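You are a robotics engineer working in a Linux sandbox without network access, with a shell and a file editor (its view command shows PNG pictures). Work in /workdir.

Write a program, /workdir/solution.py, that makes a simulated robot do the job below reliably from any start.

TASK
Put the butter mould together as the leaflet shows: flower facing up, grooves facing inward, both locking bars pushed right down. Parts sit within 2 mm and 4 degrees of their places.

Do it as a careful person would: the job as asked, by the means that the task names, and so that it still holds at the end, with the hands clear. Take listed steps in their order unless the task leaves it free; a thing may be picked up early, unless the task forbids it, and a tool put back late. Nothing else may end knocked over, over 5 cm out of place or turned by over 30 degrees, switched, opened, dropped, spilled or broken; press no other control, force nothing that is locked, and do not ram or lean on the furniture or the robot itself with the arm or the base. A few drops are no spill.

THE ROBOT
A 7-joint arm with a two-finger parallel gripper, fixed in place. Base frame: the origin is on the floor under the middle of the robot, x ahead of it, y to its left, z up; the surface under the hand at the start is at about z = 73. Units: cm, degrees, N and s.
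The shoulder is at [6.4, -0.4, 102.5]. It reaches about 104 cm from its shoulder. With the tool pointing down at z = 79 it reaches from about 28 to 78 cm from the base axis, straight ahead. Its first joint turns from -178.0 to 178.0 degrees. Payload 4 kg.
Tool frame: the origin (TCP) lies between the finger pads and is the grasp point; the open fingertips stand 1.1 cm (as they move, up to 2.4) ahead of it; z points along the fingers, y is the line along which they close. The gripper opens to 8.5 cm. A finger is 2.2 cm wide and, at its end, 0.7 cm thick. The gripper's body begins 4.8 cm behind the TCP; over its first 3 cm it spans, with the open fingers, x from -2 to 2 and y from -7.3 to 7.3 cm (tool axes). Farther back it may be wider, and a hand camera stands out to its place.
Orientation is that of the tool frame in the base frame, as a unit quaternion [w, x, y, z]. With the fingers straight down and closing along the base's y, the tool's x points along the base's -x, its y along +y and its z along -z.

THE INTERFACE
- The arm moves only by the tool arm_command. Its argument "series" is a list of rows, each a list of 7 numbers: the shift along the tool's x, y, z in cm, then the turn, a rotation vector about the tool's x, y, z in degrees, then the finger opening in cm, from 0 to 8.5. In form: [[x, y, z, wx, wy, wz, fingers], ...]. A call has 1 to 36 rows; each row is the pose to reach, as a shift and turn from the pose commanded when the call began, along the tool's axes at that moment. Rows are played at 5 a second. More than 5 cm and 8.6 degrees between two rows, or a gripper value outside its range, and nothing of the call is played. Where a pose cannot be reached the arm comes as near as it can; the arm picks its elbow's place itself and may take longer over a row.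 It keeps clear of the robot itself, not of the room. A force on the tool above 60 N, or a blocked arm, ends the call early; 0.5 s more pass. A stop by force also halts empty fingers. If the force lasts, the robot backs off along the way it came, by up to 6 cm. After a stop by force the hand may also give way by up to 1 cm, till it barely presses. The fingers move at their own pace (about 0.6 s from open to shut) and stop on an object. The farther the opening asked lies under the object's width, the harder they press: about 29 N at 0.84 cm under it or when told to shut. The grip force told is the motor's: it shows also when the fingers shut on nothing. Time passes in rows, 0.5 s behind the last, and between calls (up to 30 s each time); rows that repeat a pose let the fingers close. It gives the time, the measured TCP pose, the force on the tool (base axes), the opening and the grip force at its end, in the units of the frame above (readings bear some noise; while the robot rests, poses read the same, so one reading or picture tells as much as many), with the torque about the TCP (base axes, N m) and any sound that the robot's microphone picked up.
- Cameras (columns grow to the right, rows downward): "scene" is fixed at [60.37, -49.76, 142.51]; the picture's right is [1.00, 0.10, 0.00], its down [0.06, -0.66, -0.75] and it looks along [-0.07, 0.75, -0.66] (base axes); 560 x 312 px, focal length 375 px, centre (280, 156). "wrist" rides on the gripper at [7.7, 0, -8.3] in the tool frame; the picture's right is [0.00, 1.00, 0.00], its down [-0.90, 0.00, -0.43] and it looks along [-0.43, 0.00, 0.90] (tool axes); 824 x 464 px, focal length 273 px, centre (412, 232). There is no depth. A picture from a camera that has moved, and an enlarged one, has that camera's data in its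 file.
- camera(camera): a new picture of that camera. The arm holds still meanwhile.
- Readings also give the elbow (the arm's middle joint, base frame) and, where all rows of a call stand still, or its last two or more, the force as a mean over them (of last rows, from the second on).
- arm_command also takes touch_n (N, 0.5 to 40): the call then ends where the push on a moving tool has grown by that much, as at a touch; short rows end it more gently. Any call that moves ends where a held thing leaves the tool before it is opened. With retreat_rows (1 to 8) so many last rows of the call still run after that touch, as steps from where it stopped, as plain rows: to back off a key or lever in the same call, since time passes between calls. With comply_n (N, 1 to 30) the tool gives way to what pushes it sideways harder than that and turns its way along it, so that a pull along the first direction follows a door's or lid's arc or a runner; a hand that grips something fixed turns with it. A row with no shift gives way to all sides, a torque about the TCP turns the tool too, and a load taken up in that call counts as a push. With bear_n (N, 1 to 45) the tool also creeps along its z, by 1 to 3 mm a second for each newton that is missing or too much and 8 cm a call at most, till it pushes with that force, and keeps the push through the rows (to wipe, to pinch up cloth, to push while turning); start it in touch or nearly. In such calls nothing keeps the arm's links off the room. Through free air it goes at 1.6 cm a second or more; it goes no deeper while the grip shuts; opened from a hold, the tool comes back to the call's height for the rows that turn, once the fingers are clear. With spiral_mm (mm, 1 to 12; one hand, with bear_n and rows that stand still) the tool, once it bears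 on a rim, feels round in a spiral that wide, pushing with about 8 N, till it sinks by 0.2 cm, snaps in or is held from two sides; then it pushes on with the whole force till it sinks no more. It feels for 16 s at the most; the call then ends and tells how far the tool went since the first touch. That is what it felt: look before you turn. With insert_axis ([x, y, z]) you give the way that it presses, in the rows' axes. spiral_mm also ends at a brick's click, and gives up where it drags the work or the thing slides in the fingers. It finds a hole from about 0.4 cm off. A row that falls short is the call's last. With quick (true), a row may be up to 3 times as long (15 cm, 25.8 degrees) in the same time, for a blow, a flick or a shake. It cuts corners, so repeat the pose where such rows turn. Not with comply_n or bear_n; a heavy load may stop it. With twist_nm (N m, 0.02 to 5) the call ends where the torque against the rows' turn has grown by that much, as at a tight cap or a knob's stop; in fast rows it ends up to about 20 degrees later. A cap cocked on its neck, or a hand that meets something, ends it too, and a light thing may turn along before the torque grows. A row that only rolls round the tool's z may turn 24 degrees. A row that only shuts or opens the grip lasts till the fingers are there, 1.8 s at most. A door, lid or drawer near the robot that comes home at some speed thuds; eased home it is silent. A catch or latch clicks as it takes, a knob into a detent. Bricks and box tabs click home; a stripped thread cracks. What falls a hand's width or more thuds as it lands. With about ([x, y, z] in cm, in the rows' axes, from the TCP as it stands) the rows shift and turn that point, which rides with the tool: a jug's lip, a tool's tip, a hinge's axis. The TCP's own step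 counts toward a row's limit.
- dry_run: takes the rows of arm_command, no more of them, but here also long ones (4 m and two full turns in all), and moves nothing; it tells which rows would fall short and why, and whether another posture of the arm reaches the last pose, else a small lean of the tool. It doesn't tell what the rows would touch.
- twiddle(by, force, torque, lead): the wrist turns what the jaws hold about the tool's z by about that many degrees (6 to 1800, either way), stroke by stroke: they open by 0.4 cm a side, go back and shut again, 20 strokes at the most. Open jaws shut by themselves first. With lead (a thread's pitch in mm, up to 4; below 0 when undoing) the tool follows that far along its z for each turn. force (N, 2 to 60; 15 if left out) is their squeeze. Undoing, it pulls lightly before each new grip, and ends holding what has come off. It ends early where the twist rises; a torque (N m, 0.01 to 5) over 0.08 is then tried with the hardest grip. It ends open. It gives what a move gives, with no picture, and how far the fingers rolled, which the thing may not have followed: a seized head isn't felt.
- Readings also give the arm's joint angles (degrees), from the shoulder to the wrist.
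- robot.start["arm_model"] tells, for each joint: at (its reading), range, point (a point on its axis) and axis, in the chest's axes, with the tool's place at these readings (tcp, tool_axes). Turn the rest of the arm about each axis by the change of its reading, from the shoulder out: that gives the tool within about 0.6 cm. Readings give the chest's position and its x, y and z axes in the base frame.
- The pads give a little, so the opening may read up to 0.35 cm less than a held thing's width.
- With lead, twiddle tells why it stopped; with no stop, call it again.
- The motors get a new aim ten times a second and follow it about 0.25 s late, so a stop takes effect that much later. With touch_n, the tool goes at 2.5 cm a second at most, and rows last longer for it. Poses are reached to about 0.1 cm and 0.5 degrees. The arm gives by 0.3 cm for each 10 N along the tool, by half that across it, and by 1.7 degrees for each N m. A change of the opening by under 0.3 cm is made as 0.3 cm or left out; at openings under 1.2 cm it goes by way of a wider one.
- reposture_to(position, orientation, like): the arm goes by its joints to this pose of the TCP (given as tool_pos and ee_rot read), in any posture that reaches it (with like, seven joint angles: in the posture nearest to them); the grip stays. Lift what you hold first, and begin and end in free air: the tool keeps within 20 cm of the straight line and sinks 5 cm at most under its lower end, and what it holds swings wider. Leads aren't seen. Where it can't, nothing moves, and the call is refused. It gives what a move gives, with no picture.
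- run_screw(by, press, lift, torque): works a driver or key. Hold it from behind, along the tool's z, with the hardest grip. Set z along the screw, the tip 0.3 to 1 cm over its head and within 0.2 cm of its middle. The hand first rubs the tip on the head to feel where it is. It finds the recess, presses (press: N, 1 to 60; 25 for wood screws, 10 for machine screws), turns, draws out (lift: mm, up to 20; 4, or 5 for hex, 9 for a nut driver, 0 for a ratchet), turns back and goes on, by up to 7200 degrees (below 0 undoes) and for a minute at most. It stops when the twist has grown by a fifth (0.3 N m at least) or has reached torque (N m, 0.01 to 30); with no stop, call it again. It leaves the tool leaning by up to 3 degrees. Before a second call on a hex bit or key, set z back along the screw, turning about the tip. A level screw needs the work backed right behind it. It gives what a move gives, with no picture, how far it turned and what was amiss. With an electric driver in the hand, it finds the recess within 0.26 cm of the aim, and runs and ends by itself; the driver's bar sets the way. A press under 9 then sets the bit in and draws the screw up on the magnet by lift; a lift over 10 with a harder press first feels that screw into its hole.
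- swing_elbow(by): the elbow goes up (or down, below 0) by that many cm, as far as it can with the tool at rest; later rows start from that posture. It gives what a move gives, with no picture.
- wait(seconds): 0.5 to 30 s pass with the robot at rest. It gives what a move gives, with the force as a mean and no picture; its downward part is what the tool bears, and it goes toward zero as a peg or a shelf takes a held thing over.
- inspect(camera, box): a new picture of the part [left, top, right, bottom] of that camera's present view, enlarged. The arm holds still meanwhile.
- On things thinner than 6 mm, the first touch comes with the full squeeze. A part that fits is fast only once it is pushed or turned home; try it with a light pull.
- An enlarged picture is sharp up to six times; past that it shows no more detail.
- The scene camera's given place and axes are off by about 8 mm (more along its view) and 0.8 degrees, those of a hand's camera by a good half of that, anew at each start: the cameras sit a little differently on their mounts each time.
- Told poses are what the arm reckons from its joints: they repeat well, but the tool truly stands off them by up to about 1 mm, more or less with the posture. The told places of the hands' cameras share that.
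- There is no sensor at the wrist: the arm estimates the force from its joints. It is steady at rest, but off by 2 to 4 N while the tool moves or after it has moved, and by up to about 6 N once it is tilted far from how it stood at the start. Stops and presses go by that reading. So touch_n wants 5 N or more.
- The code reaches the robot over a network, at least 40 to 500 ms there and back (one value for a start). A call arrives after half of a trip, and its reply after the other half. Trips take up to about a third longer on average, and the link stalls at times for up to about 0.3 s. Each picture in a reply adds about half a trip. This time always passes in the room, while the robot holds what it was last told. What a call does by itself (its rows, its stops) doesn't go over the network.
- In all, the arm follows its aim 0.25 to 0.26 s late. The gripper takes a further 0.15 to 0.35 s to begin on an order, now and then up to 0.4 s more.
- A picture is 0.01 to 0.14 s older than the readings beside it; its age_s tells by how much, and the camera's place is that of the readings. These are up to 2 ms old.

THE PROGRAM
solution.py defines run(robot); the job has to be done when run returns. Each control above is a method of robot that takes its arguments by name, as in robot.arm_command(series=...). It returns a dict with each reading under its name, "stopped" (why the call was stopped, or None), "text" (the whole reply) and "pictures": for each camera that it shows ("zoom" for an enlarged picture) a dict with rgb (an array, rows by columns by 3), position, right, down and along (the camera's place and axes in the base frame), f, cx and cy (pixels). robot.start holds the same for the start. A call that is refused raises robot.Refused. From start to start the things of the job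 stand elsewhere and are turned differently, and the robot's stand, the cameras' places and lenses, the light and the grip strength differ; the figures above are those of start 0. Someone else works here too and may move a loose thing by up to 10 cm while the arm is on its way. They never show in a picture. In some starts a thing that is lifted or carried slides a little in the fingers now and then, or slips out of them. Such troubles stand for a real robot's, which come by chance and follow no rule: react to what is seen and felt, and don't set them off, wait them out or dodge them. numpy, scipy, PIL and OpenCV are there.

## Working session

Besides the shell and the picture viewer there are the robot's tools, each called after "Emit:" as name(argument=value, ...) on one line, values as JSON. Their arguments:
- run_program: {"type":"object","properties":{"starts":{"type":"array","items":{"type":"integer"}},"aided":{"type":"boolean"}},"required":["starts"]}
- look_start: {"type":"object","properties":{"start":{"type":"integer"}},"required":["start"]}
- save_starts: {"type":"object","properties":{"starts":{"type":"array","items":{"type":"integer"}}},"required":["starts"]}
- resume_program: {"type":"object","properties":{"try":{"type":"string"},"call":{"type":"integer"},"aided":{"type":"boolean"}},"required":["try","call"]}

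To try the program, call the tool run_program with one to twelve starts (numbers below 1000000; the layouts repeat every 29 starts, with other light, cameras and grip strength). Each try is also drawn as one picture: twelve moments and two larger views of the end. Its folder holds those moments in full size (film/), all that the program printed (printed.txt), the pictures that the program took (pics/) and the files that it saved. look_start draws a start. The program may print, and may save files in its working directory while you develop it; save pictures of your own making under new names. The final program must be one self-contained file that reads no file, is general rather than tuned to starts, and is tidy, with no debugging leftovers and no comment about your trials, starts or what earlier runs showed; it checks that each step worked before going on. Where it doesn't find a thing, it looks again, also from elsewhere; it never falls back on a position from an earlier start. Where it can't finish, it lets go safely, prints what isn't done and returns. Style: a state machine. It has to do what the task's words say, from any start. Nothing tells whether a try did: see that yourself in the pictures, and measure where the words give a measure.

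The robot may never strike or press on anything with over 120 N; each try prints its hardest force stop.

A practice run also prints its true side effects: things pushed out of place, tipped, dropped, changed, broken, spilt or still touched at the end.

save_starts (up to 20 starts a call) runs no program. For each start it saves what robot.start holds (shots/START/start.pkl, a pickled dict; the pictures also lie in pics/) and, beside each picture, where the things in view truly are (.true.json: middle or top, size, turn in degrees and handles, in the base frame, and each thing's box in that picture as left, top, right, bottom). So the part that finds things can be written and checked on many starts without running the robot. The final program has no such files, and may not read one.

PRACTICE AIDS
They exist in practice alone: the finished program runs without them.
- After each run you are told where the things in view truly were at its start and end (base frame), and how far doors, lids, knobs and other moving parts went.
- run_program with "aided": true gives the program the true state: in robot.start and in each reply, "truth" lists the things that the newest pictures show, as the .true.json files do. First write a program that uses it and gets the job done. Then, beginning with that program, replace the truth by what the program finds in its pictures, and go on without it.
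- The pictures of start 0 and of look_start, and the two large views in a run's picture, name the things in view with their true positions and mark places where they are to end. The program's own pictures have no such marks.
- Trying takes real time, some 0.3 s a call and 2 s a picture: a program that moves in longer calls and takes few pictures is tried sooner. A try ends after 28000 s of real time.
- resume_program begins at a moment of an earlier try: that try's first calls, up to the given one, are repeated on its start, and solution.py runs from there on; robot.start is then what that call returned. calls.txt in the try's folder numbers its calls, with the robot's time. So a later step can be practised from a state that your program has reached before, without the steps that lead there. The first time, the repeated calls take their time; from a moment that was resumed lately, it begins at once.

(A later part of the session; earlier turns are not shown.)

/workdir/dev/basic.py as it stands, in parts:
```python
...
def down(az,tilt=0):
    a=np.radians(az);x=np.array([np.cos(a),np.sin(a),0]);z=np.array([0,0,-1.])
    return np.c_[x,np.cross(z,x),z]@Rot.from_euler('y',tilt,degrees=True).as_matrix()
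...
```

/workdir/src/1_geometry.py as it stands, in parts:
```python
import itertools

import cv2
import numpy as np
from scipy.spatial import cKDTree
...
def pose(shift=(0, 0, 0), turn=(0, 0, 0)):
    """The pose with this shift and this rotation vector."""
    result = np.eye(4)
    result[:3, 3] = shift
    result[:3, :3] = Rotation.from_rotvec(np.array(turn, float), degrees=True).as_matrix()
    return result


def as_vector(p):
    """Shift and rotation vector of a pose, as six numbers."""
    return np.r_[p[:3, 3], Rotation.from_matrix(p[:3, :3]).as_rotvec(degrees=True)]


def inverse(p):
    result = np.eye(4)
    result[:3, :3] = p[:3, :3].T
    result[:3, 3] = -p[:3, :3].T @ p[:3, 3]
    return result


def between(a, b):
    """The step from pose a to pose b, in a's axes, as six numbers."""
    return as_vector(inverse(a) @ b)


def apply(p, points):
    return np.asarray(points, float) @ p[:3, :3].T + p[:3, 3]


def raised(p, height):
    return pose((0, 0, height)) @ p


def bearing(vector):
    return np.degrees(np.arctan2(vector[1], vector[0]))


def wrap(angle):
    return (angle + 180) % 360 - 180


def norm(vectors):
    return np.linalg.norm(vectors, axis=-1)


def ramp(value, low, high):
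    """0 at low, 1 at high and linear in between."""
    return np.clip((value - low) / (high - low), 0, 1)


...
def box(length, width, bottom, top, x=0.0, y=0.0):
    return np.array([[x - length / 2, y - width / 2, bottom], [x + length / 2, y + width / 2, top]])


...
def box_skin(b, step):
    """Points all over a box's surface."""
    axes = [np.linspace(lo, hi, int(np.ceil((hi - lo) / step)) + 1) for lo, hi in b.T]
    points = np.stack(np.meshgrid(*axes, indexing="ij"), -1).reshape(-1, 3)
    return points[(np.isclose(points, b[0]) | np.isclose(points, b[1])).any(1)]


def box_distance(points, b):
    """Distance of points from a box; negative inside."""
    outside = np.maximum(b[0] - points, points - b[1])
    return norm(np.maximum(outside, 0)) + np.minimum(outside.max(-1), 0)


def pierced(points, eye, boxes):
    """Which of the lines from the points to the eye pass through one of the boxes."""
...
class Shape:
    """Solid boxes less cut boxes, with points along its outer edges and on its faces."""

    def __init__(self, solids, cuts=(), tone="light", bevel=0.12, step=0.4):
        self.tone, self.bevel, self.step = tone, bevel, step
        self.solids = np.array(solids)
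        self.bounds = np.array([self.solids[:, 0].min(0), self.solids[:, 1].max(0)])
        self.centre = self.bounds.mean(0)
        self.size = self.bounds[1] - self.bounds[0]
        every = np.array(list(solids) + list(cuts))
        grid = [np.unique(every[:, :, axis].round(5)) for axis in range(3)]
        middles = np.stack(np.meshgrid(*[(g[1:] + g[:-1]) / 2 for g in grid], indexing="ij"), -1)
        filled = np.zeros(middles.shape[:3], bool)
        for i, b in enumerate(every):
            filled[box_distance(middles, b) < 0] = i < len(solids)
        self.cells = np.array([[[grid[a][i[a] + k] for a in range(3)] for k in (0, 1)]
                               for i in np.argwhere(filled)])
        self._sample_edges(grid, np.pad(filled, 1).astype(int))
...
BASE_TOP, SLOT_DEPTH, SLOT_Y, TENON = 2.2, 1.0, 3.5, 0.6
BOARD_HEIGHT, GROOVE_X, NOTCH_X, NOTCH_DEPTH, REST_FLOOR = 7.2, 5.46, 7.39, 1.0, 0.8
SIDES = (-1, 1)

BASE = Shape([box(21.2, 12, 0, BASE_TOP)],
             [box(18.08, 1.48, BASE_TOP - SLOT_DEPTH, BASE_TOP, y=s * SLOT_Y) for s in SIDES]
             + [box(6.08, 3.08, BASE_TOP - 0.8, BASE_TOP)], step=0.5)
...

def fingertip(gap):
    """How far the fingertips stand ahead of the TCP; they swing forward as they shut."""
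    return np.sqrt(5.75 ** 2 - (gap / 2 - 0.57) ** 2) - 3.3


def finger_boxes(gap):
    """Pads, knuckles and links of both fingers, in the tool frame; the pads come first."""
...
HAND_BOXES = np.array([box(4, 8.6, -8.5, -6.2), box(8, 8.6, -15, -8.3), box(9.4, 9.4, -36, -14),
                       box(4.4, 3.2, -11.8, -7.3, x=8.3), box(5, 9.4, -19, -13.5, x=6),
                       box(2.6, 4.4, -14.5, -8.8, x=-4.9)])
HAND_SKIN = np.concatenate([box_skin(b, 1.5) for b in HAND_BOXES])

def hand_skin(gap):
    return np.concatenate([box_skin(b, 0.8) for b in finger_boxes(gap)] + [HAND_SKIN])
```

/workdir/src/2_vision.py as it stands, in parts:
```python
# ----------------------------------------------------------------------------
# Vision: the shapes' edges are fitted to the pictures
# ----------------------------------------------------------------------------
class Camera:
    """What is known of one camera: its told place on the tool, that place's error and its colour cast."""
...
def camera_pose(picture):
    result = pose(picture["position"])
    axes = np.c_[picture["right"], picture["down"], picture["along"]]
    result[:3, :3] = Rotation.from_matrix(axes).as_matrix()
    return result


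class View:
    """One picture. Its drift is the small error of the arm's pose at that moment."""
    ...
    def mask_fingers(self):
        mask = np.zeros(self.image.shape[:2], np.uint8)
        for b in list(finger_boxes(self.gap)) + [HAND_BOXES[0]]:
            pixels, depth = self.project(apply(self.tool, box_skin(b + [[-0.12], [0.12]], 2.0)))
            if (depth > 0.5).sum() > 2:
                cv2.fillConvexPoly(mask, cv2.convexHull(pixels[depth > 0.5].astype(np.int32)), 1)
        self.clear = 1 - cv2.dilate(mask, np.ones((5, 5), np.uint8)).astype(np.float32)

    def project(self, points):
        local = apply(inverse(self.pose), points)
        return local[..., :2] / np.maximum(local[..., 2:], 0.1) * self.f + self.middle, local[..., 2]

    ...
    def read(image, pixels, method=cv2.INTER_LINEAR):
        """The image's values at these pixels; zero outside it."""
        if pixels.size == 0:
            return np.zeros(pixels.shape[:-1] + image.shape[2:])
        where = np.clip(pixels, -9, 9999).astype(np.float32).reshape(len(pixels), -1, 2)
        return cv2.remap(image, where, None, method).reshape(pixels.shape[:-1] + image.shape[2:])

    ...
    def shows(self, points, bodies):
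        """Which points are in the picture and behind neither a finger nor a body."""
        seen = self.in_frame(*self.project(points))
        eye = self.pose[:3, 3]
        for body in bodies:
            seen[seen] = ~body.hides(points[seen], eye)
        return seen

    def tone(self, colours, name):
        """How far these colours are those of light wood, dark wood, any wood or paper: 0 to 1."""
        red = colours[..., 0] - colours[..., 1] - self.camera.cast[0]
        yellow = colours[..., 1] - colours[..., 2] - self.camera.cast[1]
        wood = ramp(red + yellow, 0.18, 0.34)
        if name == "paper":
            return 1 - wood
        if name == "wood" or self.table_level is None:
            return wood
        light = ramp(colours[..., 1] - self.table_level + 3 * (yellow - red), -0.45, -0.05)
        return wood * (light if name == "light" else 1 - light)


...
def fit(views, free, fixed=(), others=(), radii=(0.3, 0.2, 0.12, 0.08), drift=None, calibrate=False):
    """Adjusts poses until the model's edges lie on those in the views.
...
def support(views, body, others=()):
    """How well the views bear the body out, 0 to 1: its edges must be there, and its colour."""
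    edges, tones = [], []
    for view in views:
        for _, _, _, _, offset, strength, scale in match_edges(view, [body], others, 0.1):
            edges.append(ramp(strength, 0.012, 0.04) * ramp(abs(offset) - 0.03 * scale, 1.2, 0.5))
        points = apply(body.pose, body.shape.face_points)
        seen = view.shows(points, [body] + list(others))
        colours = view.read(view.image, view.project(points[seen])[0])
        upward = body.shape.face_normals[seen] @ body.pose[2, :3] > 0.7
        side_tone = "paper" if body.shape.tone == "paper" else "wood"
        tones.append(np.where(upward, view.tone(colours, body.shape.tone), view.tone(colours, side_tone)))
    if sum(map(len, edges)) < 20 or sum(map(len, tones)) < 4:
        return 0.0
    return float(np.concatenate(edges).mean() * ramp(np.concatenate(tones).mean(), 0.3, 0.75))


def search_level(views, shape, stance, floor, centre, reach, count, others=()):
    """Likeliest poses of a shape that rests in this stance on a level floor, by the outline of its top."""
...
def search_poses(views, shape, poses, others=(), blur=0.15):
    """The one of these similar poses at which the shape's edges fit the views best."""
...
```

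```bash
cd /workdir; python - <<'E'
s=open('src/1_geometry.py').read()
s=s.replace('import itertools\n','import itertools\nfrom dataclasses import dataclass\nfrom enum import Enum, auto\n',1)
s=s.replace('''    """Solid boxes less cut boxes, with points along its outer edges and on its faces."""

    def __init__(self, solids, cuts=(), tone="light", bevel=0.12, step=0.4):
        self.tone, self.bevel, self.step = tone, bevel, step
        self.solids = np.array(solids)
''','''    """Solid boxes less cut boxes, with points along its outer edges and on its faces.

    Annexes are boxes that the hand keeps clear of, but that are not looked for in pictures.
    """

    def __init__(self, name, solids, cuts=(), annexes=(), tone="light", bevel=0.12, step=0.4):
        self.name, self.tone, self.bevel, self.step = name, tone, bevel, step
        self.solids, self.bulk = np.array(solids), list(solids) + list(annexes)
''')
a=s.index('BASE = Shape(');b=s.index('def fingertip')
s=s[:a]+'''BASE = Shape("base", [box(21.2, 12, 0, BASE_TOP)],
             [box(18.08, 1.48, BASE_TOP - SLOT_DEPTH, BASE_TOP, y=s * SLOT_Y) for s in SIDES]
             + [box(6.08, 3.08, BASE_TOP - 0.8, BASE_TOP)],
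             [box(2.2, 2.2, 0, 0.8, y=s * 7.1) for s in SIDES], step=0.5)
FLOWER = Shape("flower block", [box(9.8, 5.5, TENON, 2.2), box(6, 3, 0, TENON)], tone="dark")
LONG = Shape("long board", [box(17.95, 1.4, 0, BOARD_HEIGHT)],
             [box(1.08, 0.5, 0, BOARD_HEIGHT, x=s * GROOVE_X, y=0.45) for s in SIDES]
             + [box(1.28, 1.4, BOARD_HEIGHT - NOTCH_DEPTH, BOARD_HEIGHT, x=s * NOTCH_X) for s in SIDES])
SHORT = Shape("end board", [box(6.5, 1.0, 0, 6.2)], step=0.3)
BAR = Shape("locking bar", [box(11.2, 1.2, 0, 3)],
            [box(1.48, 1.2, 0, NOTCH_DEPTH, x=s * SLOT_Y) for s in SIDES], tone="dark", step=0.3)
LONG_REST = Shape("rest", [box(10, 9.6, 0, 2.4)], [box(10, 1.56, REST_FLOOR, 2.4, y=s * 3) for s in SIDES])
SHORT_REST = Shape("rest", [box(4.8, 9.5, 0, 2.4)], [box(4.8, 1.16, REST_FLOOR, 2.4, y=s * 3) for s in SIDES])
LEAFLET = Shape("leaflet", [box(42, 0.3, 0.5, 30.5)], annexes=[box(42, 6, 0.5, 28, y=3)],
                tone="any", bevel=0, step=1.2)
LEAFLET_LEAN = 30


class Body:
    """A shape at a pose in the room."""

    def __init__(self, shape, where):
        self.shape, self.pose = shape, where

    @property
    def centre(self):
        return apply(self.pose, self.shape.centre)

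    @property
    def corners(self):
        return apply(self.pose, corners(self.shape.bounds))

    @property
    def skin(self):
        return apply(self.pose, self.shape.skin)

    def distance(self, points):
        local = apply(inverse(self.pose), points)
        return np.min([box_distance(local, b) for b in self.shape.bulk], axis=0)

    def hides(self, points, eye):
        to_local = inverse(self.pose)
        points, eye = apply(to_local, points), apply(to_local, eye)
        hidden = pierced(points, eye, self.shape.bounds[None])
        hidden[hidden] = pierced(points[hidden], eye, self.shape.cells)
        return hidden


'''+s[b:]
a=s.index('def hand_skin')
s=s[:a]+'''@lru_cache(maxsize=None)
def hand_skin(gap, pads=True):
    """Points all over the hand, in the tool frame."""
    return np.concatenate([box_skin(b, 0.8) for b in finger_boxes(gap)[0 if pads else 4:]] + [HAND_SKIN])
'''
s=s.replace('from enum import Enum, auto\n','from enum import Enum, auto\nfrom functools import lru_cache\n')
open('src/1_geometry.py','w').write(s)

s=open('src/2_vision.py').read()
s=s.replace('''        """How far these colours are those of light wood, dark wood, any wood or paper: 0 to 1."""
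''','''        """How far these colours are those of light wood, dark wood or any wood: 0 to 1."""
''')
s=s.replace('''        if name == "paper":
            return 1 - wood
''','')
s=s.replace('''        side_tone = "paper" if body.shape.tone == "paper" else "wood"
        tones.append(np.where(upward, view.tone(colours, body.shape.tone), view.tone(colours, side_tone)))
    if sum(map(len, edges)) < 20 or sum(map(len, tones)) < 4:
        return 0.0
    return float(np.concatenate(edges).mean() * ramp(np.concatenate(tones).mean(), 0.3, 0.75))
''','''        tones.append(np.where(upward, view.tone(colours, body.shape.tone), view.tone(colours, "wood")))
    if sum(map(len, edges)) < 20 or sum(map(len, tones)) < 4:
        return 0.0
    colour = 1 if body.shape.tone == "any" else ramp(np.concatenate(tones).mean(), 0.3, 0.75)
    return float(np.concatenate(edges).mean() * colour)
''')
s=s.replace("for b in list(finger_boxes(self.gap)) + [HAND_BOXES[0]]:","for b in list(finger_boxes(self.gap)) + [HAND_BOXES[0] + [[0, 0, 0], [0.6, 0, 0]]]:")
open('src/2_vision.py','w').write(s)
E
cat > src/3_arm.py <<'E'


# ----------------------------------------------------------------------------
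# The arm: reach, paths and pictures
# ----------------------------------------------------------------------------

DOWN = pose(turn=(180, 0, 0))
OPEN = 8.5
ROLL_LIMIT = 195


class Trouble(Exception):
    """A step could not be done as planned."""


class Dropped(Trouble):
    """The held part has left the fingers."""


def turn_onto(a, b):
    """The shortest rotation vector that takes direction a to direction b."""
    axis = np.cross(a, b)
    return axis / (norm(axis) + 1e-12) * np.degrees(np.arctan2(norm(axis), np.dot(a, b)))


def tool_pose(position, azimuth, lean=(0, 0, 0)):
    """Fingers down with the camera toward the azimuth, then leant by a level rotation vector."""
    return pose(position, lean) @ pose(turn=(0, 0, azimuth)) @ DOWN


def lean_and_azimuth(tool):
    lean = turn_onto([0, 0, -1], tool[:3, 2])
    return lean, bearing((pose(turn=-lean) @ tool)[:3, 0])


class Arm:
    """Moves the tool, keeps the newest readings and takes pictures."""

    def __init__(self, robot):
        self.robot, self.opening, self.holding = robot, OPEN, False
        self._note(robot.start)
        self.aim = self.tool
        model = robot.start["arm_model"]
        joints = np.array(model["point"]) + robot.start["chest position"]
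        self.shoulder = np.r_[joints[0, :2], joints[1, 2]]
        self.upper_arm, self.forearm = norm(joints[3] - joints[1]), norm(joints[5] - joints[3])
        self.hand_length = norm(np.array(model["tcp"]) - model["point"][5])
        self.frame = robot.start["pictures"]["wrist"]
        self.camera = Camera(inverse(self.tool) @ camera_pose(self.frame))

    def _note(self, reply):
        w, x, y, z = reply["ee_rot"]
        self.tool = pose(reply["tool_pos"], Rotation.from_quat([x, y, z, w]).as_rotvec(degrees=True))
        self.force, self.gap = np.array(reply["contact_force"]), reply["finger_gap"]
        self.last_joint = reply["joint angles"][6]

    # Reach

    def wrist(self, tool):
        return tool[:3, 3] - self.hand_length * tool[:3, 2]

    def elbow(self, tool):
        """Where the elbow is when it is up."""
        line = self.wrist(tool) - self.shoulder
        length = norm(line)
        along = (length ** 2 + self.upper_arm ** 2 - self.forearm ** 2) / (2 * length)
        up = np.cross(np.cross(line, [0, 0, 1]), line)
        height = np.sqrt(max(self.upper_arm ** 2 - along ** 2, 0))
        return self.shoulder + along * line / length + height * up / norm(up)

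    def links(self, tool):
        """Points along the middle of the upper arm and the forearm."""
        elbow = self.elbow(tool)
        return np.r_[np.linspace(self.shoulder, elbow, 12), np.linspace(elbow, self.wrist(tool), 10)]

    def reaches(self, tool, spare=0.0):
        line = self.wrist(tool) - self.shoulder
        bend = norm(turn_onto(self.wrist(tool) - self.elbow(tool), tool[:3, 2]))
        return (norm(line) < self.upper_arm + self.forearm - 0.7 - spare
                and norm(line[:2]) > 23 + 3 * spare and bend < 114 - spare)

    def nearby(self, point):
        """Level shifts toward and away from the shoulder, the shortest first."""
        inward = (self.shoulder - point) * [1, 1, 0]
        return [side * distance * inward / norm(inward) for distance in np.arange(0, 30, 0.5) for side in SIDES]

    def in_reach(self, tool):
        """The pose, moved level as far as needed to reach it."""
        moved = (pose(shift) @ tool for shift in self.nearby(self.wrist(tool)))
        return next((p for p in moved if self.reaches(p, 0.3)), tool)

    def outward(self, point):
        return bearing(point - self.shoulder)

    def roll(self, tool):
        """About the last joint's angle at this pose: 0 with the camera on the side away from the robot."""
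        return wrap(lean_and_azimuth(tool)[1] - self.outward(self.wrist(tool)))

    # Paths

    def trace(self, waypoints, stride=2.5):
        """Closely spaced poses from the aim through the waypoints, turning as the last joint allows."""
        poses, roll = [], self.last_joint + wrap(self.roll(self.tool) - self.last_joint)
        for a, b in zip([self.aim, *waypoints], waypoints):
            (lean_a, azimuth_a), (lean_b, azimuth_b) = lean_and_azimuth(a), lean_and_azimuth(b)
            new_roll = roll + wrap(self.roll(b) - roll)
            if abs(new_roll) > max(ROLL_LIMIT, abs(roll) + 12):
                new_roll -= 360 * np.sign(new_roll)
            turn = new_roll - roll + wrap(self.outward(self.wrist(b)) - self.outward(self.wrist(a)))
            turn += wrap(azimuth_b - azimuth_a - turn)
            shift, lean = b[:3, 3] - a[:3, 3], lean_b - lean_a
            count = int(np.ceil(max(norm(shift) / stride, (abs(turn) + norm(lean)) / 7.5, 0.1)))
            poses += [tool_pose(a[:3, 3] + t * shift, azimuth_a + t * turn, lean_a + t * lean)
                      for t in np.arange(1, count + 1) / count]
            roll = new_roll
        return poses

    def play(self, poses, opening=None, **options):
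        """Runs through the poses. Returns why the arm stopped early, or None."""
        self.opening = self.opening if opening is None else float(np.clip(opening, 0, OPEN))
        poses = list(poses)
        while poses:
            rows = [between(self.aim, p) for p in poses[:36]]
            count = next((i for i, row in enumerate(rows) if norm(row[3:]) > 170), len(rows))
            reply = self.robot.arm_command(series=[[*map(float, row), self.opening] for row in rows[:count]],
                                           **options)
            self._note(reply)
            stopped, self.aim, poses = reply["stopped"], poses[count - 1], poses[count:]
            miss = between(self.aim, self.tool)
            if stopped or norm(miss[:3]) > 2 or norm(miss[3:]) > 4:
                self.aim, stopped = self.tool, stopped or "fell short"
            else:
                self.aim = self.aim @ pose(*(miss * (1.0 if norm(rows[count - 1][:3]) > 5 else 0.4)).reshape(2, 3))
            if self.holding and self.gap < self.opening + 0.3:
                self.holding = False
                raise Dropped("the part slipped out of the fingers")
            if stopped:
                return stopped
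        return None

    def move(self, *waypoints, stride=2.5, **options):
        poses = self.trace(waypoints, stride)
        return self.play(poses + poses[-1:] * 2, **options)

    def set_fingers(self, opening):
        self.play([self.aim] * 6, opening)

    # Pictures

    def vantage(self, target, eye, roll):
        """A pose within reach, with the camera near the eye, that has the target well clear of the fingers."""
        sight = np.array([-np.sin(np.radians(14)), 0, np.cos(np.radians(14))])
        for shift in self.nearby(eye):
            azimuth = self.outward(eye) + roll
            lean = turn_onto(apply(tool_pose((0, 0, 0), azimuth), sight), target - eye - shift)
            tool = tool_pose(eye + shift, azimuth, lean) @ pose(-self.camera.mount[:3, 3])
            if self.reaches(tool, 1.5):
                return tool
        raise Trouble("no place to look from is within reach")

    def snap(self, points=None):
        """A picture of the hand camera; with points, enlarged so that they fill it."""
        height, width = self.frame["rgb"].shape[:2]
        window = [0, 0, width, height]
        if points is not None:
            local = apply(inverse(self.tool @ self.camera.mount @ self.camera.error), points)
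            pixels = local[:, :2] / np.maximum(local[:, 2:], 1) * self.frame["f"]
            pixels += [self.frame["cx"], self.frame["cy"]]
            low = np.clip(pixels.min(0) - 10, 0, [width - 140, height - 80])
            high = np.clip(pixels.max(0) + 10, low + [140, 80], [width, height])
            window = [int(v) for v in (*low, *high)]
        return View(self.robot.inspect(camera="wrist", box=window)["pictures"]["zoom"], self.camera, self.gap)
E
cat > src/4_table.py <<'E'


# ----------------------------------------------------------------------------
# What stands on the table
# ----------------------------------------------------------------------------

TABLE_HEIGHT = 73.0
UPRIGHT = np.eye(4)
HALF_TURN = pose(turn=(0, 0, 180))
DRIFT = [0.08] * 3 + [0.1] * 3
ORDER = [FLOWER, LONG, LONG, SHORT, SHORT, BAR, BAR]
RESTS = {LONG: LONG_REST, SHORT: SHORT_REST}

# How far above its place a part begins to engage.
ENTRY = {FLOWER: TENON, LONG: SLOT_DEPTH, SHORT: SHORT.size[2], BAR: NOTCH_DEPTH}

# How each shape can stand: its turn and the height of its floor over the table. The usual way is first.
STANCES = {
    FLOWER: [(UPRIGHT, 0)],
    LONG: [(UPRIGHT, REST_FLOOR)],
    SHORT: [(UPRIGHT, REST_FLOOR)],
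    BAR: [(UPRIGHT, 0)],
    LONG_REST: [(UPRIGHT, 0)],
    SHORT_REST: [(UPRIGHT, 0)],
}


def resting_spread(body, height=0.1, tilt=0.5):
    """Expected pose errors, in the body's axes, of a thing that rests on something level."""
    axes = abs(body.pose[:3, :3].T)
    return np.r_[axes @ [1, 1, height], axes @ [tilt, tilt, 5]]


def overlap(a, b):
    return min(a.distance(b.skin).min(), b.distance(a.skin).min()) < -0.35


class Table:
    """The model of the work place, built from pictures."""

    def __init__(self):
        self.height, self.base, self.leaflet = TABLE_HEIGHT, None, None
        self.rests, self.loose, self.placed = [], [], []

    @property
    def bodies(self):
        return [b for b in (self.base, self.leaflet) if b] + self.rests + self.loose + self.placed

    def without(self, *left_out):
        return [b for b in self.bodies if b not in left_out]

    # The base and the leaflet

    def spot_base(self, view, centre, reach):
        """The base as this view alone shows it, or None."""
        best, best_support = None, 0.85
        for where in search_level([view], BASE, UPRIGHT, self.height, centre, reach, 2):
            body = Body(BASE, where)
            fit([view], {body: [1, 1, 1, 1, 1, 3]}, radii=(0.4, 0.3, 0.2, 0.1))
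            value = support([view], body)
            if value > best_support:
                best, best_support = body, value
        return best

    def spot_leaflet(self, view):
        """The leaflet, which stands along one side of the base and leans away from it, or None."""
        lean, best, best_support = pose(turn=(-LEAFLET_LEAN, 0, 0)), None, 0.82
        for side in (self.base.pose, self.base.pose @ HALF_TURN):
            steps = itertools.product(np.arange(-18, 19, 1.5), range(5, 17), range(-15, 16, 3))
            poses = [side @ pose((x, y, 0), (0, 0, yaw)) @ lean for x, y, yaw in steps]
            foot = search_poses([view], LEAFLET, poses, [self.base], blur=0.7) @ inverse(lean)
            steps = itertools.product(np.arange(-1.5, 1.6, 0.5), np.arange(-1.5, 1.6, 0.5), range(-3, 4))
            poses = [foot @ pose((x, y, 0), (0, 0, yaw)) @ lean for x, y, yaw in steps]
            body = Body(LEAFLET, search_poses([view], LEAFLET, poses, [self.base], blur=0.3))
            fit([view], {body: [1, 1, 0.3, 1, 0.5, 2]}, others=[self.base], radii=(0.5, 0.3, 0.2))
            value = support([view], body, [self.base])
            if value > best_support:
                best, best_support = body, value
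        return best

    def calibrate(self, views):
        """Finds the base's exact pose and the hand camera's mounting error. Returns whether they fit."""
        guess, used = self.base.pose, []
        guess = pose((*guess[:2, 3], self.height), (0, 0, bearing(guess[:3, 0])))
        for view in views:
            seen = self.spot_base(view, guess[:3, 3], 4)
            if seen:
                if seen.pose[:3, 0] @ guess[:3, 0] < 0:
                    seen.pose = seen.pose @ HALF_TURN
                view.drift = view.drift @ inverse(view.pose) @ guess @ inverse(seen.pose) @ view.pose
                used.append(view)
        if len(used) < 4:
            return False
        base = Body(BASE, guess)
        fit(used, {base: [3, 3, 1, 0.1, 0.1, 4]}, radii=(0.2, 0.15, 0.12, 0.1, 0.08),
            drift=[0.015] * 3 + [0.02] * 3, calibrate=True)
        self.leaflet.pose = base.pose @ inverse(self.base.pose) @ self.leaflet.pose
        self.base, self.height = base, base.pose[2, 3]
        for view in views:
            view.mask_fingers()
        return max(norm(view.drift[:3, 3]) for view in used) < 0.25 and support(used, base) > 0.8

    # Loose things

    def meter(self, view):
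        """Takes the bare table's brightness and colour in this view as the reference for tones."""
        line = np.arange(-36, 36, 0.7)
        points = apply(self.base.pose, np.array(list(itertools.product(line, line[20:-20], [0]))))
        colours = view.read(view.image, view.project(points[view.shows(points, self.bodies)])[0])
        colours = colours[view.tone(colours, "wood") < 0.05]
        if len(colours) > 30:
            view.table_level = np.median(colours[:, 1])
        if len(colours) > 1000:
            view.camera.cast = np.median(-np.diff(colours), axis=0)
        return view

    def find(self, shape, views, centre, reach, count, stances, needed=0.6):
        """Up to so many things of this shape that are not in the model yet, best first."""
        known, options = self.bodies, []
        solid = [b for b in known if RESTS.get(b.shape) is not shape and RESTS.get(shape) is not b.shape]
        for stance, floor in stances:
            for where in search_level(views, shape, stance, self.height + floor, centre, reach, count + 3,
                                      [self.leaflet]):
                middle = apply(where, shape.centre)
                reverse = pose(middle) @ HALF_TURN @ pose(-middle) @ where
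                for variant in [where] if shape is not LONG and stance is UPRIGHT else [where, reverse]:
                    body = Body(shape, variant)
                    if not any(overlap(body, b) for b in solid):
                        fit(views, {body: resting_spread(body)}, others=known, radii=(0.25, 0.15, 0.1))
                        options.append((support(views, body, known), body))
        found = []
        for value, body in sorted(options, key=lambda option: -option[0]):
            if value > needed and len(found) < count and not any(overlap(body, b) for b in found):
                found.append(body)
        return found

    def lacking(self, shape):
        return ORDER.count(shape) - sum(b.shape is shape for b in self.loose + self.placed)

    def take_stock(self, views):
        """Finds the rests and the loose parts afresh."""
        self.rests, self.loose = [], []
        for shape in (LONG, SHORT, LONG_REST, SHORT_REST, FLOWER, BAR):
            count, found = (self.lacking(shape), self.loose) if shape in ORDER else (1, self.rests)
            if count:
                found += self.find(shape, views, self.base.centre, 42, count, STANCES[shape][:1])

    # The mould

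    def places(self, shape):
        """Where parts of this shape belong, as the mould stands now."""
        base = self.base.pose
        if shape is FLOWER:
            return [base @ pose((0, 0, BASE_TOP - TENON))]
        if shape is LONG:
            return [side @ pose((0, -SLOT_Y, BASE_TOP - SLOT_DEPTH)) for side in (base, base @ HALF_TURN)]
        boards = [inverse(base) @ b.pose for b in self.placed if b.shape is LONG]
        boards.sort(key=lambda board: board[1, 3])
        x = GROOVE_X if shape is SHORT else NOTCH_X
        height = BASE_TOP if shape is SHORT else BASE_TOP - SLOT_DEPTH + BOARD_HEIGHT - 2 * NOTCH_DEPTH
        places = []
        for side in SIDES:
            a, b = (apply(board, (s * x, 0, BOARD_HEIGHT)) for board, s in zip(boards, (side, -side)))
            places.append(base @ pose((*(a + b)[:2] / 2, height), (0, 0, bearing(b - a))))
        return places

    def place_of(self, part):
        """The place nearest to the part, turned the way that the part is."""
        place = min(self.places(part.shape), key=lambda p: norm(p[:3, 3] - part.pose[:3, 3]))
        backward = part.shape is not LONG and place[:3, 0] @ part.pose[:3, 0] < 0
        return place @ HALF_TURN if backward else place

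    def free_places(self, shape):
        """The places of this shape that are still empty, in every way that the part may be turned there."""
        taken = [b.pose[:3, 3] for b in self.placed if b.shape is shape]
        free = [p for p in self.places(shape) if all(norm(p[:3, 3] - t) > 3 for t in taken)]
        return free if shape is LONG else free + [p @ HALF_TURN for p in free]

    def register(self, view, others=(), slack=1.0):
        """Ties the view to the base and measures the parts of the mould in it."""
        play = {b: slack * np.array([0.05, 0.03, 0.02, 0.15, 0.05, 0.1]) for b in self.placed}
        others = [self.leaflet, *self.rests, *self.loose, *others]
        fit([view], play, [self.base], others, radii=(0.2, 0.12, 0.08, 0.05, 0.05), drift=DRIFT)
E
cat > src/5_plan.py <<'E'


# ----------------------------------------------------------------------------
# Planning: grips and free routes
# ----------------------------------------------------------------------------

# How far the fingertips reach down a part's faces, and how far above its place they let it go.
GRIP_DEPTH = {FLOWER: 1.3, LONG: 2.8, SHORT: 2.6, BAR: 1.4}
LET_GO = {FLOWER: 0, LONG: 0, SHORT: 0, BAR: 0.55}
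TRAVEL_HEIGHT = 11.0


@dataclass
class Move:
    """How one part is to be moved: the tool's pose in the part's frame, the openings and the goal."""
    part: Body
    grip: np.ndarray
    width: float
    opening: float
    goal: np.ndarray

    @property
    def pick(self):
        return self.part.pose @ self.grip


class Planner:
    def __init__(self, arm, table):
        self.arm, self.table = arm, table

    def clearance(self, tool, gap, bodies, load=None):
        """The least distance of the arm, the hand and its load (points in the tool frame) from all else."""
        points = hand_skin(round(gap, 1))
        points = apply(tool, points if load is None else np.r_[points, load])
        least = min(points[:, 2].min() - self.table.height,
                    self.table.leaflet.distance(self.arm.links(tool)).min() - 5.5)
        for body in bodies:
            near = points[norm(points - body.centre) < norm(body.shape.size) / 2 + 4]
            if len(near):
                least = min(least, body.distance(near).min() - (1.0 if body.shape is LEAFLET else 0))
        return least

    def lowest(self, tool, load=None):
        points = hand_skin(0.0)
        return apply(tool, points if load is None else np.r_[points, load])[:, 2].min()

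    def route(self, goal, load=None):
        """Poses to the goal that keep clear of everything: up, across and down."""
        start, bodies, gap = self.arm.aim, self.table.bodies, max(self.arm.gap, self.arm.opening)
        wanted = min(2.0, *(self.clearance(p, gap, bodies, load) - 0.3 for p in (start, goal)))
        aside = self.table.leaflet.pose[:3, 1] * [-1, -1, 0]
        best, best_clearance = None, min(0.2, wanted)
        for rise, detour in [(0, 0), (0, 6), (6, 0), (6, 10), (12, 6), (20, 0), (26, 0)]:
            level, waypoints = self.table.height + TRAVEL_HEIGHT + rise, []
            for end in (start, goal):
                over = self.arm.in_reach(raised(end, max(level - self.lowest(end, load), 0)))
                waypoints.append([over, self.arm.in_reach(pose(detour * aside) @ over)][:2 if detour else 1])
            poses = self.arm.trace(waypoints[0] + waypoints[1][::-1] + [goal], 3.0)
            if all(self.arm.reaches(p, -0.5) for p in poses[1:]):
                clearance = min(self.clearance(p, gap, bodies, load) for p in poses)
                if clearance >= wanted:
                    return poses
                if clearance > best_clearance:
                    best, best_clearance = poses, clearance
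        if best is None:
            raise Trouble("no free route")
        return best

    def room(self, tool, gaps, bodies, lift):
        """The clearance of the hand at work in this pose; none if it is out of reach there or above."""
        if not (self.arm.reaches(tool) and self.arm.reaches(raised(tool, lift))):
            return -np.inf
        return min(self.clearance(raised(tool, h), gap, bodies) for gap in gaps for h in (0, lift))

    def roll_cost(self, tool):
        roll = abs(self.arm.roll(tool))
        return roll / 200 + 3 * ramp(roll, 150, 170)

    def fitting(self, parts, goals):
        """The best way to take one of these upright parts and put it at one of the goals, or None."""
        shape, options = parts[0].shape, []
        width, top = shape.size[1], shape.bounds[1, 2]
        tilts, shifts = (0, 8, -8, 16, -16, 24, -24, 32, -32, 40, -40), (0, 0.7, -0.7, 1.5, -1.5, 2.5, -2.5)
        for tilt, flip, shift, share in itertools.product(tilts, (0, 180), shifts, (1, 0.7)):
            depth = share * GRIP_DEPTH[shape] - (1.1 * abs(np.sin(np.radians(tilt))) if top < 4 else 0) / 2
            grip = (pose((shift, 0, top - depth), (0, tilt, 0)) @ pose(turn=(0, 0, flip)) @ DOWN
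                    @ pose((0, 0, -fingertip(width))))
            cost = abs(tilt) / 8 + abs(shift) + 4 * (1 - share)
            for part, goal in itertools.product(parts, goals):
                if self.arm.reaches(part.pose @ grip) and self.arm.reaches(goal @ grip):
                    rolls = self.roll_cost(part.pose @ grip) + self.roll_cost(goal @ grip)
                    options.append((cost + rolls, part, grip, goal))
        options.sort(key=lambda option: option[0])
        for needed, (_, part, grip, goal) in itertools.product((0.25, 0.05), options):
            others = self.table.without(part)
            if Body(shape, inverse(grip)).distance(hand_skin(width, pads=False)).min() < 0.05:
                continue
            seat = raised(goal, LET_GO[shape]) @ grip
            if self.room(seat, (width, width + 0.8), others, ENTRY[shape] + 2) < min(needed, 0.1):
                continue
            for opening in (width + 2.0, width + 1.2):
                if self.room(part.pose @ grip, (width, opening), others, 3.0) >= needed:
                    return Move(part, grip, width, opening, goal)
        return None
E
cat > src/6_job.py <<'E'


# ----------------------------------------------------------------------------
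# The job, as a state machine
# ----------------------------------------------------------------------------

# Survey stops, in the base's frame: wrist roll, eye, target and whether wide and enlarged pictures are taken.
SURVEY = [(110, (-8, 4), (0, 0), False, True), (15, (-16, 2), (-12, -3), True, False),
          (0, (0, -14), (0, -3), True, True), (0, (0, 8), (0, 0), True, True),
          (-15, (18, 0), (14, -3), True, False), (-110, (8, 4), (0, 0), False, True)]


class State(Enum):
    ORIENT = auto()
    CALIBRATE = auto()
    CHOOSE = auto()
    APPROACH = auto()
    GRASP = auto()
    CARRY = auto()
    ALIGN = auto()
    INSERT = auto()
    RELEASE = auto()
    CHECK = auto()
    DONE = auto()


class Job:
    """Each state is the method of its name, which returns the next state."""

    def __init__(self, robot):
        self.robot, self.arm, self.table = robot, Arm(robot), Table()
        self.planner = Planner(self.arm, self.table)
        self.move = None

    def run(self):
        state = State.ORIENT
        while state is not State.DONE:
            state = getattr(self, state.name.lower())()

    # Helpers

    @property
    def load(self):
        """Points on the held part, in the tool frame."""
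        return apply(inverse(self.move.grip), self.move.part.shape.skin) if self.arm.holding else None

    def travel(self, goal, opening=None):
        poses = self.planner.route(goal, self.load)
        stopped = self.arm.play(poses + poses[-1:] * 2, opening)
        if stopped:
            raise Trouble(f"the arm stopped on its way: {stopped}")

    def over_part(self):
        """The pose from which the fingers go down around the part."""
        pick = self.move.pick
        return raised(pick, self.move.part.corners[:, 2].max() + 2 - self.planner.lowest(pick))

    def measure_held(self, surroundings):
        """Sees how the part sits in the fingers; returns the tool's true pose."""
        move = self.move
        part = move.part
        part.pose = self.arm.tool @ inverse(move.grip)
        view = self.table.meter(self.arm.snap(np.r_[part.corners, surroundings]))
        part.pose = view.tool @ inverse(move.grip)
        self.table.register(view, [part])
        part.pose = view.tool @ inverse(move.grip)
        fit([view], {part: [0.4, 0.08, 0.4, 0.3, 3, 0.4]}, radii=(0.3, 0.2, 0.12, 0.08, 0.05, 0.05))
        move.grip = inverse(part.pose) @ view.tool
        return view.tool

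    # States

    def orient(self):
        view = View(self.robot.start["pictures"]["scene"], Camera())
        eye, sight = view.pose[:3, 3], view.pose[:3, 2]
        base = self.table.base = self.table.spot_base(view, eye + sight * (TABLE_HEIGHT - eye[2]) / sight[2], 45)
        if base.pose[:3, 1] @ (base.centre - self.arm.shoulder) < 0:
            base.pose = base.pose @ HALF_TURN
        self.table.leaflet = self.table.spot_leaflet(view)
        return State.CALIBRATE

    def calibrate(self):
        base, wide, enlarged = self.table.base.pose, [], []
        for roll, eye, target, take_wide, take_enlarged in SURVEY[::1 if self.arm.last_joint > 0 else -1]:
            self.travel(self.arm.vantage(apply(base, (*target, 2)), apply(base, (*eye, 42)), roll))
            if take_wide:
                wide.append(self.arm.snap())
            if take_enlarged:
                enlarged.append(self.arm.snap(apply(base, corners(BASE.bounds * [1.15, 1.3, 1]))))
        if not self.table.calibrate(wide + enlarged):
            raise Trouble("the pictures of the base do not agree")
        self.table.take_stock([self.table.meter(view) for view in wide])
        return State.CHOOSE

    def choose(self):
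        if len(self.table.placed) == len(ORDER):
            return State.DONE
        shape = ORDER[len(self.table.placed)]
        parts = [b for b in self.table.loose if b.shape is shape]
        self.move = self.planner.fitting(parts, self.table.free_places(shape))
        return State.APPROACH

    def approach(self):
        table, part = self.table, self.move.part
        self.travel(self.arm.in_reach(self.over_part()), self.move.opening)
        view = table.meter(self.arm.snap())
        table.loose.remove(part)
        found = table.find(part.shape, [view], part.centre, 2, 1, STANCES[part.shape][:1], 0.5)
        seen = found[0]
        if part.shape is not LONG and seen.pose[:3, 0] @ part.pose[:3, 0] < 0:
            seen.pose = seen.pose @ HALF_TURN
        part.pose = self.arm.tool @ inverse(view.tool) @ seen.pose
        table.loose.append(part)
        return State.GRASP

    def grasp(self):
        arm, move = self.arm, self.move
        arm.move(raised(move.pick, 3), move.pick, stride=1.0, touch_n=10)
        arm.set_fingers(move.width - 1.2)
        arm.holding = True
        move.grip = inverse(move.part.pose) @ arm.tool
        self.table.loose.remove(move.part)
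        arm.move(raised(arm.aim, 3), stride=0.6)
        return State.CARRY

    def carry(self):
        move = self.move
        self.travel(raised(move.goal, ENTRY[move.part.shape] + 2.5) @ move.grip)
        return State.ALIGN

    def align(self):
        arm, move = self.arm, self.move
        for height in (0.5, 0.4):
            tool = self.measure_held(apply(move.goal, corners(move.part.shape.bounds + [[-2, -5, 0], [2, 5, 0]])))
            move.goal = self.table.place_of(move.part)
            self.seat = arm.tool @ inverse(tool) @ move.goal @ move.grip
            arm.move(raised(self.seat, ENTRY[move.part.shape] + height), stride=0.6)
        return State.INSERT

    def insert(self):
        arm, move = self.arm, self.move
        arm.move(raised(self.seat, LET_GO[move.part.shape] - 0.1), stride=0.25, touch_n=6)
        return State.RELEASE

    def release(self):
        arm, move = self.arm, self.move
        move.part.pose = move.goal @ move.grip @ inverse(self.seat) @ arm.tool @ inverse(move.grip)
        arm.holding = False
        arm.set_fingers(move.width + 0.8)
        self.table.placed.append(move.part)
        arm.move(raised(arm.aim, GRIP_DEPTH[move.part.shape] + 3), stride=0.8)
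        return State.CHECK

    def check(self):
        view = self.table.meter(self.arm.snap(self.table.base.corners))
        self.table.register(view, slack=4)
        return State.CHOOSE


def run(robot):
    Job(robot).run()
E
cat > dev/hooks.py <<'E'


import pickle, time
np.set_printoptions(suppress=True, precision=2, linewidth=200)
OUT = []
def say(*a):
    OUT.append(' '.join(str(x) for x in a))
    open('trace.txt', 'a').write(OUT[-1] + '\n')
NAMES = {id(v): k for k, v in list(globals().items()) if isinstance(v, Shape)}
def pack(b):
    return None if b is None else (NAMES[id(b.shape)], b.pose.copy())
class Spy:
    def __init__(self, robot):
        self._r = robot; self.start = robot.start; self.Refused = robot.Refused; self.n = 0; self.pics = 0; self.job = None
    def __getattr__(self, k):
        f = getattr(self._r, k)
        def g(**kw):
            r = f(**kw); self.n += 1
            if k in ('inspect', 'camera'):
                j = self.job; self.pics += 1
                pic = list(r['pictures'].values())[0]
                pickle.dump(dict(pic=pic, gap=j.arm.gap, tool=j.arm.tool, snap=snapshot(j), truth=r.get('truth')), open(f'v{self.n:03d}.pkl', 'wb'))
                say(f'  #{self.n} pic f={pic["f"]:.0f} mount', between(j.arm.camera.mount, inverse(j.arm.tool) @ camera_pose(pic)) if kw.get('camera') == 'wrist' else '')
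            elif k != 'dry_run':
                ser = kw.get('series', [[0] * 7])
                say(f'  #{self.n} {k} n={len(ser)}', np.array(ser[-1]), {a: b for a, b in kw.items() if a != 'series'} or '', '->', r['tool_pos'], 'F', r['contact_force'], 'gap', r['finger_gap'], 't', r['clock'], r['stopped'] or '', r.get('sound') or '')
                open('texts.txt', 'a').write(f'#{self.n} ' + r['text'] + '\n')
            return r
        return g
def snapshot(j):
    t = j.table; m = j.move
    return dict(mount=j.arm.camera.mount, error=j.arm.camera.error, cast=j.arm.camera.cast, height=t.height, base=pack(t.base), leaflet=pack(t.leaflet),
                rests=[pack(b) for b in t.rests], loose=[pack(b) for b in t.loose], placed=[pack(b) for b in t.placed], holding=j.arm.holding,
                opening=j.arm.opening, aim=j.arm.aim, seat=getattr(j, 'seat', None),
                move=m and dict(vars(m), part=pack(m.part)))
def restore(j, s):
    un = lambda p: None if p is None else Body(globals()[p[0]], p[1])
    t = j.table; c = j.arm.camera
    c.mount, c.error, c.cast, t.height, t.base, t.leaflet = s['mount'], s['error'], s['cast'], s['height'], un(s['base']), un(s['leaflet'])
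    t.rests, t.loose, t.placed = ([un(p) for p in s[k]] for k in ('rests', 'loose', 'placed'))
    j.arm.holding, j.arm.opening, j.arm.aim, j.seat = s['holding'], s['opening'], s['aim'], s['seat']
    if s['move']:
        part = un(s['move']['part'])
        part = next((b for b in t.loose + t.placed if b.shape is part.shape and np.allclose(b.pose, part.pose)), part)
        j.move = Move(**dict(s['move'], part=part))
def rel(j, b):
    return between(j.table.base.pose, b.pose)
def wrap_state(name):
    f = getattr(Job, name)
    def g(self, *a):
        t = time.process_time()
        pickle.dump(dict(snapshot(self), state=name), open(f's{self.robot.n:03d}_{name}.pkl', 'wb'))
        say(name.upper(), self.move.part.shape.name if self.move else '')
        r = f(self, *a)
        if name in ('calibrate', 'survey'):
            say('  base', as_vector(self.table.base.pose), 'H', as_vector(self.arm.camera.error))
            for b in self.table.loose + self.table.rests: say('  ', b.shape.name, b.centre, round(bearing(b.pose[:3, 0])), b.pose[2, :3].round(1))
        if name == 'choose' and self.move: say('  grip', as_vector(self.move.grip @ DOWN), 'open', self.move.opening, 'goal', between(self.table.base.pose, self.move.goal), 'rolls', round(self.arm.roll(self.move.pick)), round(self.arm.roll(self.move.goal @ self.move.grip)))
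        if name in ('align', 'insert') and self.arm.holding: say('  off seat', between(self.seat @ inverse(self.move.grip), self.arm.tool @ inverse(self.move.grip)))
        if name in ('check', 'verify'):
            for b in self.table.placed: say('  ', b.shape.name, between(self.table.place_of(b), b.pose))
        if time.process_time() - t > 3: say('  cpu', round(time.process_time() - t, 1))
        return r
    setattr(Job, name, g)
for _s in State:
    if hasattr(Job, _s.name.lower()): wrap_state(_s.name.lower())
_mh = Job.measure_held
def mh(self, *a, **k):
    g = self.move.grip; r = _mh(self, *a, **k)
    say('  held change', between(inverse(g), inverse(self.move.grip)), 'in tool', as_vector(inverse(self.move.grip))[:3], 'y-axis', self.move.grip[:3, :3][1].round(4) * 57.3)
    return r
Job.measure_held = mh
def run(robot):
    spy = Spy(robot); job = spy.job = Job(spy)
    pickle.dump(robot.start, open('start.pkl', 'wb'))
    try:
        job.run()
    except Exception:
        import traceback; say(traceback.format_exc()); print(OUT[-1][-600:])
E
cat > dev/build.sh <<'E'
cd /workdir; cat src/*.py "$@" > solution.py; python -c "import ast;ast.parse(open('solution.py').read())"
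E
chmod +x dev/build.sh; dev/build.sh dev/hooks.py; python -c "exec(open('solution.py').read()); print('ok')"
```

```text
ok
```

Emit:
run_program(starts=[14], aided=true)

```text
start 14: the program ran to its end; ended at 196 s after 98 calls; force stops 0; side effects: none; picture: runs/011_start14/film.png
truly, at the start (base frame, cm): carved flower block middle [46.8, 34.5, 74.1], turned -42.0 degrees; long grooved board middle [31.2, 58.5, 77.4], turned -150.0 degrees; short end board middle [63.1, 24.1, 76.9], turned -47.0 degrees; dark locking bar middle [39.5, 42.2, 74.5], turned -7.0 degrees; long grooved board middle [34.2, 53.3, 77.4], turned 30.0 degrees; short end board middle [67.2, 19.7, 76.9], turned -47.0 degrees; dark locking bar middle [54.0, 27.9, 74.5], turned 118.0 degrees; slotted side rest middle [32.7, 55.9, 74.2], turned -60.0 degrees
truly, at the end (base frame, cm): carved flower block middle [54.1, 45.6, 75.7], turned -45.0 degrees; long grooved board middle [56.8, 48.2, 77.8], turned 135.0 degrees; short end board middle [50.3, 49.5, 82.1], turned -45.0 degrees; dark locking bar middle [39.5, 42.2, 74.5], turned -7.0 degrees; long grooved board middle [51.5, 42.9, 77.8], turned -45.0 degrees; short end board middle [58.0, 41.8, 78.3], turned -45.0 degrees; dark locking bar middle [59.4, 40.3, 81.9], turned 135.0 degrees; leaflet middle [70.4, 57.1, 86.3], turned -43.0 degrees; slotted end rest middle [65.1, 21.9, 74.2], turned -47.0 degrees; slotted side rest middle [32.6, 56.0, 74.2], turned -60.0 degrees; silver cone disc middle [83.1, 11.3, 76.0], turned -45.0 degrees; gold cone disc middle [89.2, 17.4, 76.0], turned -45.0 degrees; gold cone disc middle [76.9, 5.1, 76.0], turned -45.0 degrees
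Traceback (most recent call last):
  File "solution.py", line 1221, in run
    job.run()
    ~~~~~~~^^
  File "solution.py", line 1021, in run
    state = getattr(self, state.name.lower())()
  File "solution.py", line 1198, in g
    r = f(self, *a)
  File "solution.py", line 1087, in approach
    table, part = self.table, self.move.part
                              ^^^^^^^^^^^^^^
AttributeError: 'NoneType' object has no attribute 'part'
```

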